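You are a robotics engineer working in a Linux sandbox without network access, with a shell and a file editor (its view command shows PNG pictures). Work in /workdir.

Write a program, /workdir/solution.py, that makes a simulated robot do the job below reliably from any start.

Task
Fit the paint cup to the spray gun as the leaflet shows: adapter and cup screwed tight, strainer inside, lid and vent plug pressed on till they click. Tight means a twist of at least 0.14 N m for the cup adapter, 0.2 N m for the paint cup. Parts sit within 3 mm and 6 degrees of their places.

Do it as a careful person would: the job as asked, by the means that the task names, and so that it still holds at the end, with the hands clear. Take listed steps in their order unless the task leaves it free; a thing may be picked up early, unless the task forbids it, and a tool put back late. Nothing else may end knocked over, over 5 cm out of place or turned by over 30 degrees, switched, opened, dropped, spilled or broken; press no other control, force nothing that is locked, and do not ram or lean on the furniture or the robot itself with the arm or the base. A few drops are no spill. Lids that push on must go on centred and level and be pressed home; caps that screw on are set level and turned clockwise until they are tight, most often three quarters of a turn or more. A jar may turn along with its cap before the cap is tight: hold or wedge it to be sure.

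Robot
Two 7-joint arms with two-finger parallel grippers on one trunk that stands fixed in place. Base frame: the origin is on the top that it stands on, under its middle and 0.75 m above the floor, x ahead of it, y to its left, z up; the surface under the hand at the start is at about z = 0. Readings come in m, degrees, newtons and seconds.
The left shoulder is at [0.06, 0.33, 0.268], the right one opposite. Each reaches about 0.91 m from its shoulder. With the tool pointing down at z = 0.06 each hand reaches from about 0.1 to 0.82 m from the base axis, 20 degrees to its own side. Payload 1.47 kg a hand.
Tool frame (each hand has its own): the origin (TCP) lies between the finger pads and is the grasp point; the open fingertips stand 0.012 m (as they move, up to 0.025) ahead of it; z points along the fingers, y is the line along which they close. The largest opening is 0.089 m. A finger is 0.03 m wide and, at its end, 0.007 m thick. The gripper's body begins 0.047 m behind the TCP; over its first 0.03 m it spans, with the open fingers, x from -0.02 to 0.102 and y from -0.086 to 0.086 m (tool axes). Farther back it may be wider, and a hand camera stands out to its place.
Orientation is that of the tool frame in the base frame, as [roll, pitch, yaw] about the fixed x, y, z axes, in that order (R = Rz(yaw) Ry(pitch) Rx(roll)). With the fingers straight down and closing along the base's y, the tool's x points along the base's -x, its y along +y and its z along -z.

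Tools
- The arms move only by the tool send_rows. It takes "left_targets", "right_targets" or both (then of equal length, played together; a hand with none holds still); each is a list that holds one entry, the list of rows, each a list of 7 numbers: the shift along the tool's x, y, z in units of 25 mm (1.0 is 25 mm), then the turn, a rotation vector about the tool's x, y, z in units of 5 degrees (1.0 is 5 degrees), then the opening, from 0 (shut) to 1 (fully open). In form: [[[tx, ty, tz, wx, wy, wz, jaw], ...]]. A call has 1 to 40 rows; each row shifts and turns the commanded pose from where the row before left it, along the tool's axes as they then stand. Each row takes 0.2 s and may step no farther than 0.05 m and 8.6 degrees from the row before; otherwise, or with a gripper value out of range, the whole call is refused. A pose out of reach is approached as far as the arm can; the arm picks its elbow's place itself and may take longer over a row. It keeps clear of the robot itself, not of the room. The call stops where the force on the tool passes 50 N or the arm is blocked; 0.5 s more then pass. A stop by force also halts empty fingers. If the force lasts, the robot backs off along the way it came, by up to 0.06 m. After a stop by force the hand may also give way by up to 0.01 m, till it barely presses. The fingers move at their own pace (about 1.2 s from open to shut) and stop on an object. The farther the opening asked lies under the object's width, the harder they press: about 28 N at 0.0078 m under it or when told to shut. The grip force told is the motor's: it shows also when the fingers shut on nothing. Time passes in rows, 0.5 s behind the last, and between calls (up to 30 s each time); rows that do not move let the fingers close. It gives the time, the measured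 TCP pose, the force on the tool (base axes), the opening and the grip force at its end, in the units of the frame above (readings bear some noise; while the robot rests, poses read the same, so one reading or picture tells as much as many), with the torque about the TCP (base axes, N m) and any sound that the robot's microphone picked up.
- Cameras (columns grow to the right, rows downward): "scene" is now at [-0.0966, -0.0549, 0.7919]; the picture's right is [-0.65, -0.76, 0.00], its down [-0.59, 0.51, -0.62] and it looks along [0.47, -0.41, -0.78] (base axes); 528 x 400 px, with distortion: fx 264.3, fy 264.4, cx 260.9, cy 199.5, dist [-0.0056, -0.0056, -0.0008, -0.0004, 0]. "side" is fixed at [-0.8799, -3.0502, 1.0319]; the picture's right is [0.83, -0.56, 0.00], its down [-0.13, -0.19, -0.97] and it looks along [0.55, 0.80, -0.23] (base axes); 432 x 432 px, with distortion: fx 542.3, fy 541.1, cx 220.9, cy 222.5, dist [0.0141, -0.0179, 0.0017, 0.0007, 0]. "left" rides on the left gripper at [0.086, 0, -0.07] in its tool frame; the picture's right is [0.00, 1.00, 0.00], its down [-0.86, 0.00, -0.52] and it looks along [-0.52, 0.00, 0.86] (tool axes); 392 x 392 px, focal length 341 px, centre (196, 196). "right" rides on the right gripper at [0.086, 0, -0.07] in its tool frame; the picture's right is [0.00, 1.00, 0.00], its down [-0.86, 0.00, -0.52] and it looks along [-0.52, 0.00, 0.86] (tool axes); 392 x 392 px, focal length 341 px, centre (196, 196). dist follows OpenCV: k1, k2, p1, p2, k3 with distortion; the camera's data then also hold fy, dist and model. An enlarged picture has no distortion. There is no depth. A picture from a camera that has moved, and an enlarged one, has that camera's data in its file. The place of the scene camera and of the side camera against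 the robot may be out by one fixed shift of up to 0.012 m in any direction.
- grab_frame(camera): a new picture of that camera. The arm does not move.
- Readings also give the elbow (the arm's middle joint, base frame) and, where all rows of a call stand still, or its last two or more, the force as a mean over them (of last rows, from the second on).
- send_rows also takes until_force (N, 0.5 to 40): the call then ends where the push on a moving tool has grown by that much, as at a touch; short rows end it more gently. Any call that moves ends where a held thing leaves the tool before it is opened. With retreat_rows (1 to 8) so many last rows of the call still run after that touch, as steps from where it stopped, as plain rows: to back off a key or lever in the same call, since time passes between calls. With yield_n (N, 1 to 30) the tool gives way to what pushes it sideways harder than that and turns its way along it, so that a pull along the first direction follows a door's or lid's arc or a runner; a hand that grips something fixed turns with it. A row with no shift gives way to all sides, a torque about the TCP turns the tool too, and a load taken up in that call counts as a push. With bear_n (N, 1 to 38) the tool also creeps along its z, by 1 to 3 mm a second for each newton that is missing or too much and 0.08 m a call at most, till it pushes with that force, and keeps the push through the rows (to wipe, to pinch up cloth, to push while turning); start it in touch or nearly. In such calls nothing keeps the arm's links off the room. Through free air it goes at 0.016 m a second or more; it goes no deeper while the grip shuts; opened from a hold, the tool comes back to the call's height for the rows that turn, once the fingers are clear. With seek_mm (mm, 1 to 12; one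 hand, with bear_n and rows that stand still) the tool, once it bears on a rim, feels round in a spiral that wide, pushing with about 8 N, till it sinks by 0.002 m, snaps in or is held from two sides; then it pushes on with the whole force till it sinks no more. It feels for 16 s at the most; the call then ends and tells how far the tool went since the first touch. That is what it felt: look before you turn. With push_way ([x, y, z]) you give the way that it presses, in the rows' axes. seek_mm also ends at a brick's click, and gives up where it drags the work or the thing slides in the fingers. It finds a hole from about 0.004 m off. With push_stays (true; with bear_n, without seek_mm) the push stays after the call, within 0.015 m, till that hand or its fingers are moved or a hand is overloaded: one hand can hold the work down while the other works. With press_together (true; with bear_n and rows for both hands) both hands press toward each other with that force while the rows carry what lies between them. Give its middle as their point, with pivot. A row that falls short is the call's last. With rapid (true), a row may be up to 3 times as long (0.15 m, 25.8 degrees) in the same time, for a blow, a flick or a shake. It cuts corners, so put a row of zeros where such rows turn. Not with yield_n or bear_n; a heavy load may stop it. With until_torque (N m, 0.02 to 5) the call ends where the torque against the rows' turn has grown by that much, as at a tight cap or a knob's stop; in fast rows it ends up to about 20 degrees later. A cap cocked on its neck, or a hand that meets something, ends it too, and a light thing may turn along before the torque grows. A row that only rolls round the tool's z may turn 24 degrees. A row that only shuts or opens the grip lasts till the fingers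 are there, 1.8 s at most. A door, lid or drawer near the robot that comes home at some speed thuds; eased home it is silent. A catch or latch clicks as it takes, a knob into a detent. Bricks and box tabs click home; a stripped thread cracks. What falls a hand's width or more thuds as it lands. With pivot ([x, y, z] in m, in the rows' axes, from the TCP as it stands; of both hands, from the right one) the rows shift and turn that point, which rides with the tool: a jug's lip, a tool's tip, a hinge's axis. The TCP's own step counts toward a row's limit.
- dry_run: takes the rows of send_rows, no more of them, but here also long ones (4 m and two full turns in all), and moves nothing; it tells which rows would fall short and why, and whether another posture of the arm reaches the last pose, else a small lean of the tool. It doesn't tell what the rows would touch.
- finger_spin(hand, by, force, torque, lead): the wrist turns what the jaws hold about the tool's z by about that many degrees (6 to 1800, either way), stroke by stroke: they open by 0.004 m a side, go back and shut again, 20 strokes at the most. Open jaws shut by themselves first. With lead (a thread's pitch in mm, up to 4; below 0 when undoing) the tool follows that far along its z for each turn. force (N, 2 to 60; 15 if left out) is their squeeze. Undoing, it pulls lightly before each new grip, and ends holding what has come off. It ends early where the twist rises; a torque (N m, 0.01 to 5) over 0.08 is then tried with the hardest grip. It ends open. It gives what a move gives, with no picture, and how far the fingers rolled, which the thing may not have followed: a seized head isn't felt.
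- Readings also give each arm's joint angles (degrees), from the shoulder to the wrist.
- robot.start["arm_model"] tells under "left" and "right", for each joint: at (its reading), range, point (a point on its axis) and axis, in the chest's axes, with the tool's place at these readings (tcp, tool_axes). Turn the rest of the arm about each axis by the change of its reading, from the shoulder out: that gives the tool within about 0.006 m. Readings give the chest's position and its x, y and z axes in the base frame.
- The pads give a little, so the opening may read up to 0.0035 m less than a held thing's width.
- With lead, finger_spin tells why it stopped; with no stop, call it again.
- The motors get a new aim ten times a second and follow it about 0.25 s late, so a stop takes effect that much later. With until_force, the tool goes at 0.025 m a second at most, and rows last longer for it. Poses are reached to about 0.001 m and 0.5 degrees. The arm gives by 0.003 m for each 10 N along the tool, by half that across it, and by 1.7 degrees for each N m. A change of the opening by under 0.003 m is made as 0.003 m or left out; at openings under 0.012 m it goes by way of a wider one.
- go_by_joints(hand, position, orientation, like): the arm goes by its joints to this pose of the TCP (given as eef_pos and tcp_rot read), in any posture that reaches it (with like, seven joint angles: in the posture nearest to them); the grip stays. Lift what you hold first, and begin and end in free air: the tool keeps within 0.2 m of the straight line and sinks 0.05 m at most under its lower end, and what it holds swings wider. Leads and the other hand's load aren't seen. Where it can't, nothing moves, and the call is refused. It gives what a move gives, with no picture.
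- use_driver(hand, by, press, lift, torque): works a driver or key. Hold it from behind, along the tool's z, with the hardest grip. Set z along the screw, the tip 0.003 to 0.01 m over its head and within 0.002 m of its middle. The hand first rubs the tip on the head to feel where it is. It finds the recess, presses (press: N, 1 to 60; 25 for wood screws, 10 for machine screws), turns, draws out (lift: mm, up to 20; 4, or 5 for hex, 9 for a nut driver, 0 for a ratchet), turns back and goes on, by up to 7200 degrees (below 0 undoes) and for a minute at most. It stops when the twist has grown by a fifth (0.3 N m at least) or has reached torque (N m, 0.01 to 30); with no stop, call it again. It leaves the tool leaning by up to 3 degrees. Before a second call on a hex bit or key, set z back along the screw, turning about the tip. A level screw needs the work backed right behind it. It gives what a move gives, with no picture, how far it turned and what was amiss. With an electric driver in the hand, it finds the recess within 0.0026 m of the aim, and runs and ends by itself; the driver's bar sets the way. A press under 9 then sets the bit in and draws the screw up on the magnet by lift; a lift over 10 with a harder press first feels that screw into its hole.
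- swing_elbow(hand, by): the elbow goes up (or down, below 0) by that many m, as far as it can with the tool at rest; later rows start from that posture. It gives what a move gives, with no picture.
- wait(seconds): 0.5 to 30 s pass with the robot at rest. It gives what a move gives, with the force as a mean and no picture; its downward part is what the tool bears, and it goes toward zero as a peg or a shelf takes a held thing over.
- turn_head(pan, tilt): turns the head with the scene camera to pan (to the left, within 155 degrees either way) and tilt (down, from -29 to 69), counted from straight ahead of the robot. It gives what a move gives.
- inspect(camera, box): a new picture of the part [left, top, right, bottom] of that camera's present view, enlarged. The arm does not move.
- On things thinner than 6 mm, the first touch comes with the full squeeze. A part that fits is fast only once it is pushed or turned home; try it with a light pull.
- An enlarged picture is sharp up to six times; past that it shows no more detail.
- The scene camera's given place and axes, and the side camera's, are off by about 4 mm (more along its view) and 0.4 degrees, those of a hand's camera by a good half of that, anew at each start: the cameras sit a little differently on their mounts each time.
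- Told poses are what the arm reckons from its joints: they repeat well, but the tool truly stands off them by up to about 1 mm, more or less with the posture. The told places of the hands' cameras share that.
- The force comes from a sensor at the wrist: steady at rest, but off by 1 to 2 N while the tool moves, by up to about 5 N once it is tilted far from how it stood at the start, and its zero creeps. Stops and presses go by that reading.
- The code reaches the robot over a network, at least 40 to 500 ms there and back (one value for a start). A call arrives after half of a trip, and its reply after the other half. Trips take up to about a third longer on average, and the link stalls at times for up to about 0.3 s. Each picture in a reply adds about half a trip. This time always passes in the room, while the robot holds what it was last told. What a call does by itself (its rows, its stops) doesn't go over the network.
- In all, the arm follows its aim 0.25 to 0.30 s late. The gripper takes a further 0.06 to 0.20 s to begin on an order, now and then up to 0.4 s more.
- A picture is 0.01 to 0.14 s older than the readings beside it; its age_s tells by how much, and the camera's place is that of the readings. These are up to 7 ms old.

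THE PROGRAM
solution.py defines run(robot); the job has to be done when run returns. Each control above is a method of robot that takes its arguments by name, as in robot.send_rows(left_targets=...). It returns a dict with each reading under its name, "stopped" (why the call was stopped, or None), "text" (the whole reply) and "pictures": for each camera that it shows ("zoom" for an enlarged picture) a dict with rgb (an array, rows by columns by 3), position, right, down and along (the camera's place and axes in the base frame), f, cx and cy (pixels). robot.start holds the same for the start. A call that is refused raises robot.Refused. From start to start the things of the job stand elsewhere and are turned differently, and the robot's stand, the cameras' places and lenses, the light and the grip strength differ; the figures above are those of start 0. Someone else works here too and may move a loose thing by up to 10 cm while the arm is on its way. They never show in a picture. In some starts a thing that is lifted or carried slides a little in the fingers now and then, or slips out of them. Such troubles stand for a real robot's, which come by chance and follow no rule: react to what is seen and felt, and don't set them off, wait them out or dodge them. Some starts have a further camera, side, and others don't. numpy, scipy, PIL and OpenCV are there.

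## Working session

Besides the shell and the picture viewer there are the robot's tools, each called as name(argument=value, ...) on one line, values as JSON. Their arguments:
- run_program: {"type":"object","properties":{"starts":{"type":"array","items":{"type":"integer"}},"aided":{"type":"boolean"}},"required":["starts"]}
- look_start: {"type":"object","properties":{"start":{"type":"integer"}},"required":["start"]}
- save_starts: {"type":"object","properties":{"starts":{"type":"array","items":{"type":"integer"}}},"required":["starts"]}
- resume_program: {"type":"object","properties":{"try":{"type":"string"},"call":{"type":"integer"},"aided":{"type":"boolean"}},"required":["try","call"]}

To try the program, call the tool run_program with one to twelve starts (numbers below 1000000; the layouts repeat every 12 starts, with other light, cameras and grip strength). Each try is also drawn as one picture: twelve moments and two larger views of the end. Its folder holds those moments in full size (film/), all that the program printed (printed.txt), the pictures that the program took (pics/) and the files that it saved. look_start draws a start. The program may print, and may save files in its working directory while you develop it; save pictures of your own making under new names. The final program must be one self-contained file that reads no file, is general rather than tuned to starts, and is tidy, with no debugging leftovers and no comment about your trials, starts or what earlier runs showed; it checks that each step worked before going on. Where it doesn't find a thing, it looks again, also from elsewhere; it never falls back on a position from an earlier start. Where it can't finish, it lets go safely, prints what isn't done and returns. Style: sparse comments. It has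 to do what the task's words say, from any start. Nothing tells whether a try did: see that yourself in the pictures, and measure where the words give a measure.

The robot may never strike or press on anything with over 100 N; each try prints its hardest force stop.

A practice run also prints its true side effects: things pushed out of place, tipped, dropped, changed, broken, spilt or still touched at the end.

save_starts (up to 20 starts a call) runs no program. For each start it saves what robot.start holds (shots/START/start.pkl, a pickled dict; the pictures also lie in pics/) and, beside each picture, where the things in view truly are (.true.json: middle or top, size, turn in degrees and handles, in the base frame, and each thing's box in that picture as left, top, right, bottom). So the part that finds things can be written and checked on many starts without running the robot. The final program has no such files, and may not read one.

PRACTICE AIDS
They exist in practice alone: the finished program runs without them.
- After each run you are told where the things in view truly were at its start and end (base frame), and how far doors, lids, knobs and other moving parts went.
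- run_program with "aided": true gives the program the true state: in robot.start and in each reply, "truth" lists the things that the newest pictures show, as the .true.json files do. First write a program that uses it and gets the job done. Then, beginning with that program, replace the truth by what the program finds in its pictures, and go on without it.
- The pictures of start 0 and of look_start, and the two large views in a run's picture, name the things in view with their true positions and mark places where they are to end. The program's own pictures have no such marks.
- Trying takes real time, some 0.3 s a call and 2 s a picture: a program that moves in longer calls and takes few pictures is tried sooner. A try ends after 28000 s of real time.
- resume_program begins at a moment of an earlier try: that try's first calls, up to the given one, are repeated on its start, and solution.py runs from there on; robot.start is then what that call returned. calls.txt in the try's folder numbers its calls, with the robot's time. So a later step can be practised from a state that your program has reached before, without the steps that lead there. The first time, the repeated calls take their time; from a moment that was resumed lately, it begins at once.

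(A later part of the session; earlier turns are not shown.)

View /workdir/dev/a.png

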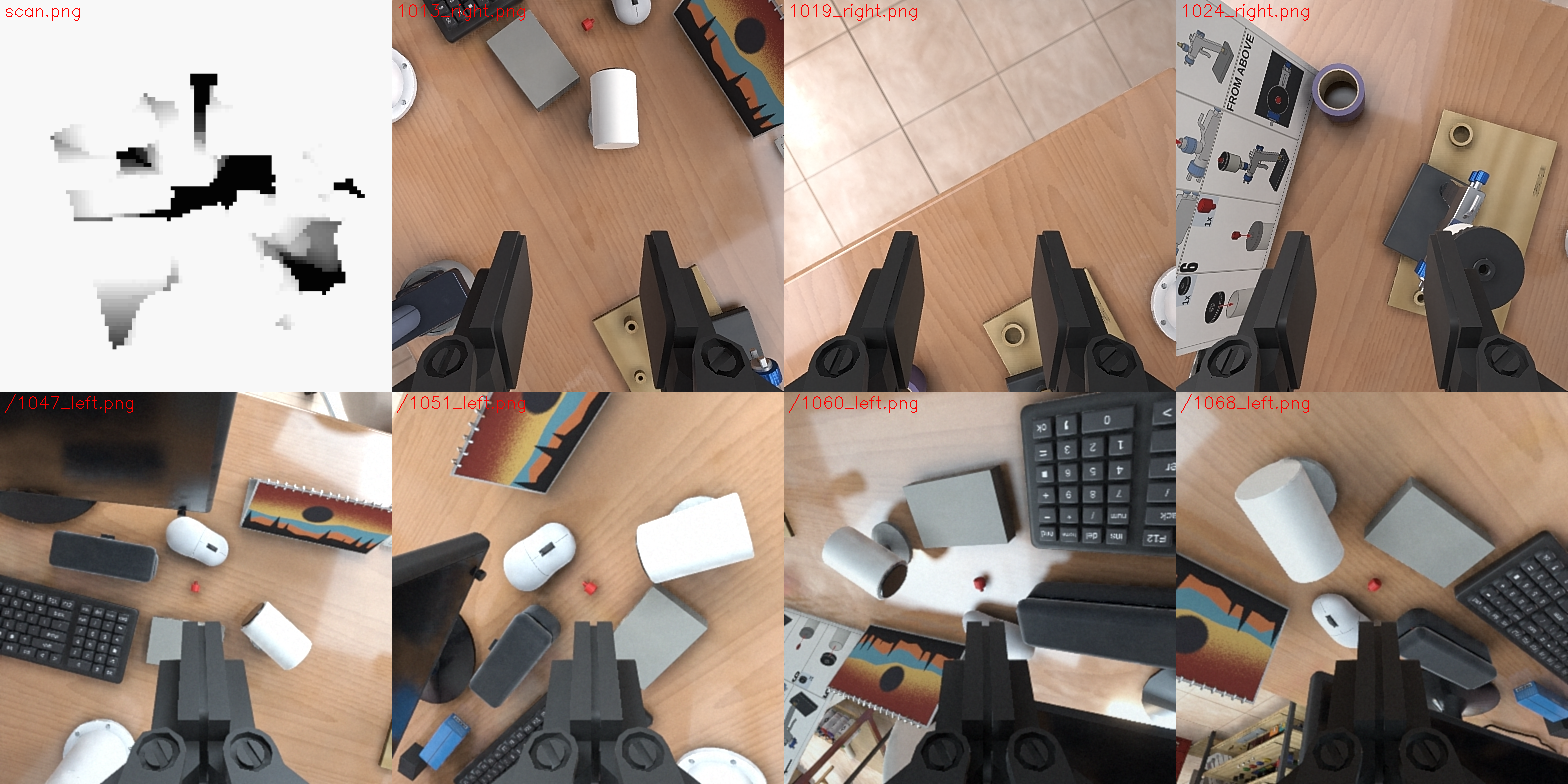

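```bash
cd /workdir && wc -l src/*.py && ls runs | tail -20
```

```text
    98 src/a_geometry.py
   322 src/b_models.py
   190 src/c_vision.py
   139 src/d_arm.py
   161 src/e_motion.py
   295 src/f_plan.py
   137 src/g_find.py
   264 src/h_cell.py
   423 src/i_job.py
  2029 total
026_start23
027_start22
028_start23
029_start22
030_start22
031_start23
032_start22
033_start24
033_start25
033_start26
033_start27
033_start28
033_start29
033_start30
033_start31
033_start32
033_start33
033_start34
033_start35
034_start28
```

```bash
cd /workdir && cat src/i_job.py
```

```text
# ---------------------------------------------------------------- the job

MOUNTING_LEANS = {0: 0, 15: 0.3, 30: 0.4, 45: 0.4, 60: 0.4, 75: 0.7, 90: 0.9,
                  -15: 0.5, -30: 1.2, -45: 1.6, -60: 2.0, -90: 2.5}
ANY_LEANS = {lean: 0 for lean in range(-165, 181, 15)}
THREAD = 1.5
TRIES = 6


class Job(Cell):
    """Takes the parts one by one and fits them."""

    def __init__(self, robot):
        super().__init__(robot)
        self.missed, self.jammed, self.handled, self.clicks = [], [], set(), 0

    def holder(self):
        return next((arm for arm in self.arms if arm.part), None)

    @contextlib.contextmanager
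    def visiting(self, visit):
        """Whatever happens close to things, the hand leaves them the way it came."""
        arm = visit.arm
        try:
            yield visit.way
        finally:
            out = max((arm.T[:3, 3] - visit.T[:3, 3]) @ visit.way, 0)
            for length, step in ((0.02, 0.006), (visit.length, 0.02)):
                if length > out + 3 * MM:
                    shift = backed(visit.T, visit.way, length) - backed(visit.T, visit.way, out)
                    arm.reach(shifted(arm.T, shift[:3, 3]), within=3 * MM, step=step)
                    out = length

    # ---- looking

    @staticmethod
    def close_up(arm, part, P, blocks):
        return arm.look(apply(P, part.shape.middle), 1.15 * max(part.shape.height, part.width) + 0.022).hide(blocks)

    def stack(self):
        """What the next part goes onto, as one shape in the gun's frame."""
        shown = self.fitted[-2:] if self.fitted[-1:] == [STRAINER] else self.fitted[-1:]
        if not shown:
            return INLET
        return Turned([(z + part.seat / MM, r, key) for part in shown for z, r, key in part.profile],
                      shown[0].shape.spacing / MM)

    def sight_stack(self, arm):
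        """Looks where the top of the gun's stack truly stands, and tells how far that is from where it was."""
        shape, before = self.stack(), self.gun
        blocks = placed(GUN_BLOCKS[:7], self.gun) + arm.load()
        view = arm.look(apply(self.gun, (shape.height - 0.008) * Z), 2.2 * shape.radius + 0.02).hide(blocks)
        fit = best_fit(shape, [view], self.gun, [3, 3, 0.3, 0.2, 0.2, 0.01])
        if fit.share < 0.4:
            raise Trouble("the gun is not where it was")
        self.set_gun(pose(apply(fit.T, shape.height * Z), self.gun[:3, :3]))
        return apart(before, self.gun)[0]

    def sight_load(self, arm):
        """Looks how the part sits between the fingers, and tells how far that is from how it sat."""
        part, P = arm.part, arm.T @ arm.hold
        fit = held_fit(part.shape, self.close_up(arm, part, P, self.things()), P, arm.T)
        if fit.length < part.width:
            return 0.0
        if fit.share < 0.35:
            raise Trouble(f"the {part.name} is not in the hand as it should be")
        arm.hold = inverse(arm.T) @ fit.T
        return apart(P, fit.T)[0]

    # ---- taking and laying down

    def plan(self, part, goals, leans=None, mounts=None):
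        """A way to take the part to one of the goals at one of the leans, or else anyhow; or None."""
        def penalty(arm, lean, spin):
            return 0.5 * self.is_parked(arm) + 0.7 * sum(
                miss[:2] == (part, arm) and abs(miss[2] - lean) < 20 and abs(miss[3] - spin) < 20
                for miss in self.missed)

        P, blocks = self.places[part], self.things(part) + self.beyond() + self.stands()
        obstacles = {arm: self.obstacles(arm, part) for arm in self.arms}
        if leans is None:
            return plan_rescue(part, P, mounts, goals, blocks, obstacles, penalty)
        return plan_grasp(part, P, goals, blocks, obstacles, leans, self.is_seated(P), penalty)

    def plan_relay(self, part, mounts):
        """A way to get the part away from where it is hard to take, or None. The lid is turned over via the cup."""
        on_cup = spun(self.on_gun(LID.entry + LID.grip[1]) @ pose(axes=DOWN))
        grasp = part is LID and self.places[part][2, 2] < -0.5 and self.plan(part, on_cup, ANY_LEANS)
        goals = self.rests(part, [0 if self.places[part][2, 2] > -0.5 else 180] if part is LID else [90])
        return grasp or self.plan(part, goals, ANY_LEANS) or self.plan(part, goals, mounts=mounts)

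    def pick(self, part, grasp):
        arm, T, P = grasp.pick.arm, grasp.pick.T, self.places[part]
        self.ready(arm)
        arm.jaws(grasp.gape)
        self.missed.append((part, arm, *grasp.lean))
        self.travel(arm, grasp.pick.q)
        del self.places[part]
        with self.visiting(grasp.pick) as way:
            arm.reach(backed(T, way, 0.045), until_force=8)
            view = self.close_up(arm, part, P, self.things())
            fit, reverse = (best_fit(part.shape, [view], Q, [3, 3, 0.7, 2, 2, 5]) for Q in (P, part.reversed(P)))
            if fit.length > part.width:
                if fit.share < 0.42 or reverse.score > 1.3 * fit.score or apart(fit.T, P)[0] > 8 * MM:
                    raise Trouble(f"the {part.name} is not where it was")
                T, P = fit.T @ inverse(P) @ T, fit.T
            for length in (0.03, 0.015):
                arm.reach(backed(T, way, length), within=0.7 * MM, until_force=6)
            arm.reach(T, within=MM, short=2.5 * MM, step=0.004, until_force=4)
            hold = inverse(arm.T) @ P
            arm.jaws(0)
            if not part.width - 4 * MM < arm.opening < grasp.gape - 3 * MM:
                arm.jaws(grasp.gape)
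                raise Trouble(f"the fingers did not close on the {part.name}")
            arm.part, arm.hold = part, grasp.hold
            self.handled.add(part)
            if not arm.is_askew():
                axes = turn(Y, np.degrees(np.arctan2(hold[0, 2], hold[2, 2])))
                arm.hold = pose((apply(hold, part.grip.mean() * Z) - part.grip.mean() * axes[:, 2]) * [1, 0, 1], axes)
        if not arm.is_askew():
            self.sight_load(arm)
        return arm

    def freedom(self, part, points):
        """How much room a hand has to take the part at each of these points on the table, and the tall things."""
        board, near = BOARD_BLOCKS[0].moved(self.board), self.things(part) + self.beyond() + self.stands()
        low = [block for block in near if block.T[2, 3] > BOARD_TOP]
        tall = [block for block in low if block.T[2, 3] > 0.04] + [block.grown(0.03) for block in self.stands()]
        edge = (np.abs(apply(inverse(self.board), points)) - board.half)[:, :2].max(1)
        spare = np.minimum(away(low, points + 5 * MM * Z), np.maximum(edge, 0.01 - edge))
        cramped = np.maximum(np.hypot(part.shape.height / 2 + 0.02, part.width / 2 + 0.02) - spare, 0)
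        return np.min([away(tall, points + height * Z) for height in (0.1, 0.25)], 0).clip(0, 0.13) - 6 * cramped, tall

    def rests(self, part, tilts, slack=0.03):
        """Poses at these tilts on or beside the board, where a hand has most room to take the part again."""
        points = apply(self.board, grid(np.zeros(3), 0.23)[::4, ::4].reshape(-1, 3) * [1, 0.65, 0])
        free, tall = self.freedom(part, points)
        poses, best = [], free.max()
        while free.max() > best - slack and len(poses) < 2000 * slack:
            spot = points[free.argmax()]
            free[np.linalg.norm(points - spot, axis=1) < 0.07] = -9
            yaws = sorted(range(0, 360, 30), key=lambda yaw: -away(tall, spot + 0.09 * heading(yaw) + 0.1 * Z))
            for tilt, yaw, spin in itertools.product(tilts, yaws[:12 if part is LID else 8], (0, 180)):
                axes = turn(Z, yaw) @ turn(Y, tilt) @ turn(Z, spin)
                poses.append(lowered(part, pose(spot + 0.07 * Z - axes @ part.shape.middle, axes), self.supports()))
        return np.array(poses)

    def lay(self, arm, goals=None):
        """Lays the held part down at one of the goals, or else as flat as the hold allows. Tells where."""
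        part, blocks, gape = arm.part, self.obstacles(arm), round(arm.opening + 0.01, 3)
        tilts = ([0], [15, 30], [45, 60, 90, 180]) if part is LID else ([90], [60, 75, 105], [0, 30, 120, 150])
        for goals in itertools.chain([] if goals is None else [goals], (self.rests(part, some, slack) for some in tilts for slack in (0.03, 0.15))):
            put = plan_put(arm, part, arm.hold, goals, blocks, gape)
            if put:
                break
        else:
            raise Trouble(f"there is no place to lay the {part.name} down")
        self.travel(arm, put.q)
        with self.visiting(put):
            arm.reach(backed(put.T, Z, 0.025), until_force=6)
            arm.move(shifted(arm.T, -0.031 * Z), step=0.002, until_force=3)
            arm.part, P = None, arm.T @ arm.hold
            self.places[part] = P
            arm.jaws(gape)
        return apply(P, part.grip.mean() * Z)

    def plan_nudge(self, part):
        """A way to push the part towards free room, or None."""
        P, things = self.places[part], self.things(part)
        shifts = np.array([0.045 * heading(a) for a in range(0, 360, 20)])
        skin = apply(P, part.skin) + 2 * MM * Z
        gaps = np.array([room(things, skin + share * shifts[:, None]) for share in (0, 0.1, 0.3, 0.6)])
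        shifts = shifts[gaps.min(0) > min(gaps[0, 0], MM) - 1.5 * MM]
        free = self.freedom(part, apply(P, part.shape.middle) * [1, 1, 0] + BOARD_TOP * Z + shifts)[0]
        free -= [sum(other is part and angle(shift, old) < 30 for other, old in self.jammed) for shift in shifts]
        return plan_push(part, P, shifts[np.argsort(-free)], things + self.beyond() + self.stands(),
                         {arm: self.obstacles(arm, part) for arm in self.arms})

    def nudge(self, part, visit, shift):
        """Pushes the part along with the shut fingers, and tells about where it then lies."""
        arm = visit.arm
        arm.jaws(0)
        self.travel(arm, visit.q)
        with self.visiting(visit) as way:
            for length in (0.03, 0.015):
                arm.reach(backed(visit.T, way, length), until_force=6)
            arm.reach(visit.T, short=3 * MM, step=0.004, until_force=4)
            start = arm.T
            if arm.move(shifted(start, shift), step=0.002, until_force=15)["stopped"]:
                self.jammed.append((part, shift))
            self.places[part] = shifted(self.places[part], 0.75 * (arm.T[:3, 3] - start[:3, 3]))
            arm.reach(start, within=3 * MM, until_force=15)
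        return apply(self.places[part], part.grip.mean() * Z)

    def fetch(self, part):
        """Takes the part so that it can be mounted, moving it to a better place first if need be."""
        if away(self.beyond(), self.places[part][:3, 3]) < 0.09:
            self.scan(part)
        for count in range(5):
            mounts = spun(self.on_gun(part.rest))
            direct = self.plan(part, mounts, MOUNTING_LEANS)
            grasp = None if direct and (direct.cost < 6.5 or count) else self.plan_relay(part, mounts)
            if direct and (not grasp or direct.cost < grasp.cost + 2.5):
                grasp = direct
            if grasp and grasp.goals is mounts:
                return self.pick(part, grasp)
            push = None if grasp else self.plan_nudge(part)
            if not grasp and not push:
                break
            spot = self.lay(self.pick(part, grasp), grasp.goals) if grasp else self.nudge(part, *push)
            P = self.examine(part, spot) if spot[2] < 0.1 else self.places[part]
            if P is None:
                raise Trouble(f"the {part.name} has rolled away")
            self.places[part] = P
        raise Trouble(f"the {part.name} cannot be taken where it lies")

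    # ---- mounting

    def bring(self, arm):
        """Carries the held part to above its place, and sights that place on the way."""
        part, shape = arm.part, self.stack()
        ring = np.array([shape.r[shape.z == shape.height].max() * heading(a) for a in range(0, 360, 30)])
        for _ in range(5):
            blocks, lift = self.obstacles(arm), part.entry - part.rest + 0.02
            put = plan_put(arm, part, arm.hold, spun(self.on_gun(part.rest)), blocks, part.width + 0.01, lift + 0.03)
            if not put:
                self.lay(arm)
                raise Trouble(f"the {part.name} cannot be brought to its place as it was held")
            self.travel(arm, put.q)
            if self.sight_load(arm) > 4 * MM:
                continue
            points = apply(self.on_gun(shape.height), ring)
            vantage = plan_vantage(arm, shifted(put.T, lift * Z), put.q, points, blocks)
            if vantage is None:
                self.face(arm, points, 0.27, SLANTS[1:], self.fitted[-1] if self.fitted else None)
            else:
                self.travel(arm, vantage)
            moved = self.sight_stack(arm)
            if vantage is None:
                self.travel(arm, put.q)
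            if max(moved, self.sight_load(arm)) < 4 * MM:
                return put
        raise Trouble(f"the gun and the {part.name} do not stay where they are")

    def aim(self, arm, T, height):
        """The tool pose nearest to T that holds the part upright at this height on the gun."""
        P = T @ arm.hold
        return pose(apply(self.gun, height * Z), swing(P[:3, 2], Z) @ P[:3, :3]) @ inverse(arm.hold)

    def height(self, arm):
        return (inverse(self.gun) @ arm.T @ arm.hold)[2, 3]

    def feel(self, arm, T, start, aside=0.0):
        """Lowers the held part from this height until it touches, and tells how high it then seems to be."""
        high, low = (shifted(self.aim(arm, T, height), aside * T[:3, 1]) for height in (start, arm.part.rest - 0.008))
        arm.reach(high, within=0.5 * MM)
        if not arm.move(low, step=0.002, until_force=3)["stopped"]:
            raise Trouble("the gun is not where it was")
        return self.height(arm)

    def try_in(self, arm, T, attempt):
        """Tries once to get the held part into its place, and tells whether it is in."""
        part, down = arm.part, (-arm.T[2, :3]).tolist()
        for _ in range(3):
            arm.reach(self.aim(arm, T, part.entry + 0.007), within=0.5 * MM)
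            if self.sight_load(arm) < 0.8 * MM:
                break
        # A seat too shallow to judge by sight is measured from the rim beside it.
        error = self.feel(arm, T, 0.005, 0.004) if part is ADAPTER else 0.0
        height = self.feel(arm, T, part.entry + 0.004 + error) - error
        if part.rest + 1.5 * MM < height < part.entry + 0.5 * MM:
            arm.send([np.zeros(6)] * 8, bear_n=8, push_way=down)
        if attempt and self.height(arm) - error > part.inside:
            arm.send([np.zeros(6)] * 3, bear_n=6, seek_mm=1 + attempt, push_way=down)
        height, lowest = self.height(arm), part.rest - min(0.55 * (part.entry - part.rest), 0.005)
        if lowest < height - error < part.inside:
            return True
        if abs(part.entry - height) < 7 * MM and not lowest < height < part.entry + MM:
            arm.trust_touch(part.entry - height)
        arm.move(shifted(arm.T, (part.entry + 0.007 - self.height(arm)) * Z), step=0.005)
        return False

    def insert(self, arm):
        """Lowers the held part into its place and lets go of it there."""
        part, put = arm.part, self.bring(arm)
        with self.visiting(put):
            arm.reach(self.aim(arm, put.T, part.entry + 0.012), within=3 * MM, until_force=8)
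            if not any(self.try_in(arm, put.T, attempt) for attempt in range(4)):
                raise Trouble(f"the {part.name} does not go in")
            arm.part = None
            self.set_on_gun(part, part.rest)
            arm.jaws(part.width + 0.01)

    def check_on_gun(self, arm, part, height):
        """Makes sure that the part stands upright on the gun at about this height, and notes where."""
        P = self.on_gun(height)
        fit = best_fit(part.shape, [self.close_up(arm, part, P, self.things(part))], P, [3, 3, 0.5, 2, 2, 0.01])
        if fit.share < 0.4 or angle(fit.T[:3, 2], Z) > 6 or apart(fit.T, P)[0] > 7 * MM:
            raise Trouble(f"the {part.name} does not sit right")
        self.set_gun(shifted(self.gun, apply(fit.T, part.shape.middle) - apply(P, part.shape.middle)))

    def screw(self, arm, part):
        """Turns the part between the fingers until it is tight."""
        rolled, due = 0, (self.heights[part] - part.seat) / MM / THREAD * 360
        while rolled < due + 720:
            reply = arm.call("finger_spin", hand=arm.side, by=max(due + 120 - rolled, 240), force=15,
                             torque=1.45 * part.twist, lead=THREAD)
            arm.gape, rolled = arm.opening, rolled + max(abs(reply["fingers rolled"]), 60)
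            if "torque asked" not in (reply["stopped"] or ""):
                continue
            if rolled > due - 600:
                return
            arm.call("finger_spin", hand=arm.side, by=-rolled - 90, force=30, lead=-THREAD)
            arm.jaws(part.width + 0.012)
            raise Trouble(f"the {part.name} jammed before it was down")
        raise Trouble(f"the {part.name} does not get tight")

    def press(self, arm, part, T):
        """Feels for the part's top, and presses it until it clicks if it is one that does."""
        arm.reach(shifted(T, 0.008 * Z), until_force=6)
        touched = arm.move(shifted(T, -0.008 * Z), step=0.002, until_force=3)["stopped"]
        if not touched or apart(arm.T, T)[0] > (4.5 if part.click else 3) * MM:
            raise Trouble(f"the top of the {part.name} is not where it should be")
        for force in (14, 22, 30, 38) if part.click else ():
            drift = (T[:3, 3] - arm.T[:3, 3]) @ arm.T[:3, :3] * [1, 1, 0] / 0.025
            arm.send([[*drift, 0, 0, 0]] + [np.zeros(6)] * 7, bear_n=force)
            if self.has_clicked():
                return
        if part.click:
            arm.send([[0, 0, 0.04, 0, 0, 0]] * 3, bear_n=38)
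            if not self.has_clicked():
                raise Trouble(f"the {part.name} did not click")

    def has_clicked(self):
        return sum(arm.clicks for arm in self.arms) > self.clicks

    def fasten(self, part):
        """Screws or presses home the part that rests loose on the gun."""
        if part.twist:
            gape, reach = part.width + 0.012, part.grip[1] - min(0.7 * np.ptp(part.grip), 0.03)
            hold = pose((tip_of(part.width) + reach) * Z, DOWN)
        else:
            gape, hold = 0.0, pose((tip_of(0) + part.shape.height) * Z, DOWN)
        for arm in sorted(self.arms, key=self.is_parked):
            visit = plan_put(arm, part, hold, spun(self.places[part]), self.obstacles(arm, part), gape, 0.07)
            if visit:
                break
        else:
            raise Trouble(f"the {part.name} cannot be reached from above")
        self.ready(arm)
        self.travel(arm, visit.q)
        arm.jaws(max(gape, 0.04))
        self.check_on_gun(arm, part, self.heights[part])
        arm.jaws(gape)
        with self.visiting(visit):
            T = pose(self.places[part][:3, 3], (visit.T @ hold)[:3, :3]) @ inverse(hold)
            if part.twist:
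                arm.reach(shifted(T, 0.04 * Z), within=0.7 * MM, until_force=6)
                arm.reach(T, step=0.005, until_force=6)
                self.screw(arm, part)
            else:
                self.press(arm, part, T)
        arm.jaws(max(gape, 0.04))
        self.check_on_gun(arm, part, part.seat)
        self.set_on_gun(part, part.seat)
        self.fitted.append(part)

    # ---- the whole job

    def take_stock(self, part):
        """Looks afresh where the gun and the loose parts are."""
        views = self.survey()
        if not self.holder():
            self.heights.pop(part, None)
            self.places.pop(part, None)
            if not (part in self.handled and self.find_on_gun(part)):
                self.locate(part, views)
        for later in PARTS[PARTS.index(part) + 1:]:
            if later not in self.places or colouring(later, self.places[later], views) < 0.15:
                with contextlib.suppress(Trouble):
                    self.locate(later, views)

    def mount(self, part):
        """Fits one part, starting afresh from what is seen whenever a step fails."""
        self.clicks, failures = sum(arm.clicks for arm in self.arms), 0
        while part not in self.fitted:
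            try:
                if self.holder() and (failures % 2 == 0 or self.holder().is_askew()):
                    self.lay(self.holder())
                if failures or part not in self.places:
                    self.take_stock(part)
                if part not in self.heights:
                    self.insert(self.holder() or self.fetch(part))
                self.fasten(part)
            except Trouble as trouble:
                failures += 1
                if failures == TRIES:
                    raise
                print(f"Looking again: {trouble}.")

    def withdraw(self):
        """Lays down whatever is still held, and takes the hands clear."""
        if self.holder():
            with contextlib.suppress(Trouble):
                self.lay(self.holder())
        for arm in self.arms:
            if not self.is_parked(arm):
                with contextlib.suppress(Trouble):
                    self.travel(arm)


def run(robot):
    job = Job(robot)
    try:
        job.find_work_area()
        for part in PARTS:
            job.mount(part)
        print("The adapter, strainer, cup, lid and vent plug are fitted.")
    except Trouble as trouble:
        left = ", ".join(part.name for part in PARTS if part not in job.fitted)
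        print(f"Stopped, as {trouble}. Not fitted: {left}.")
    if job.middle is not None:
        job.withdraw()
```

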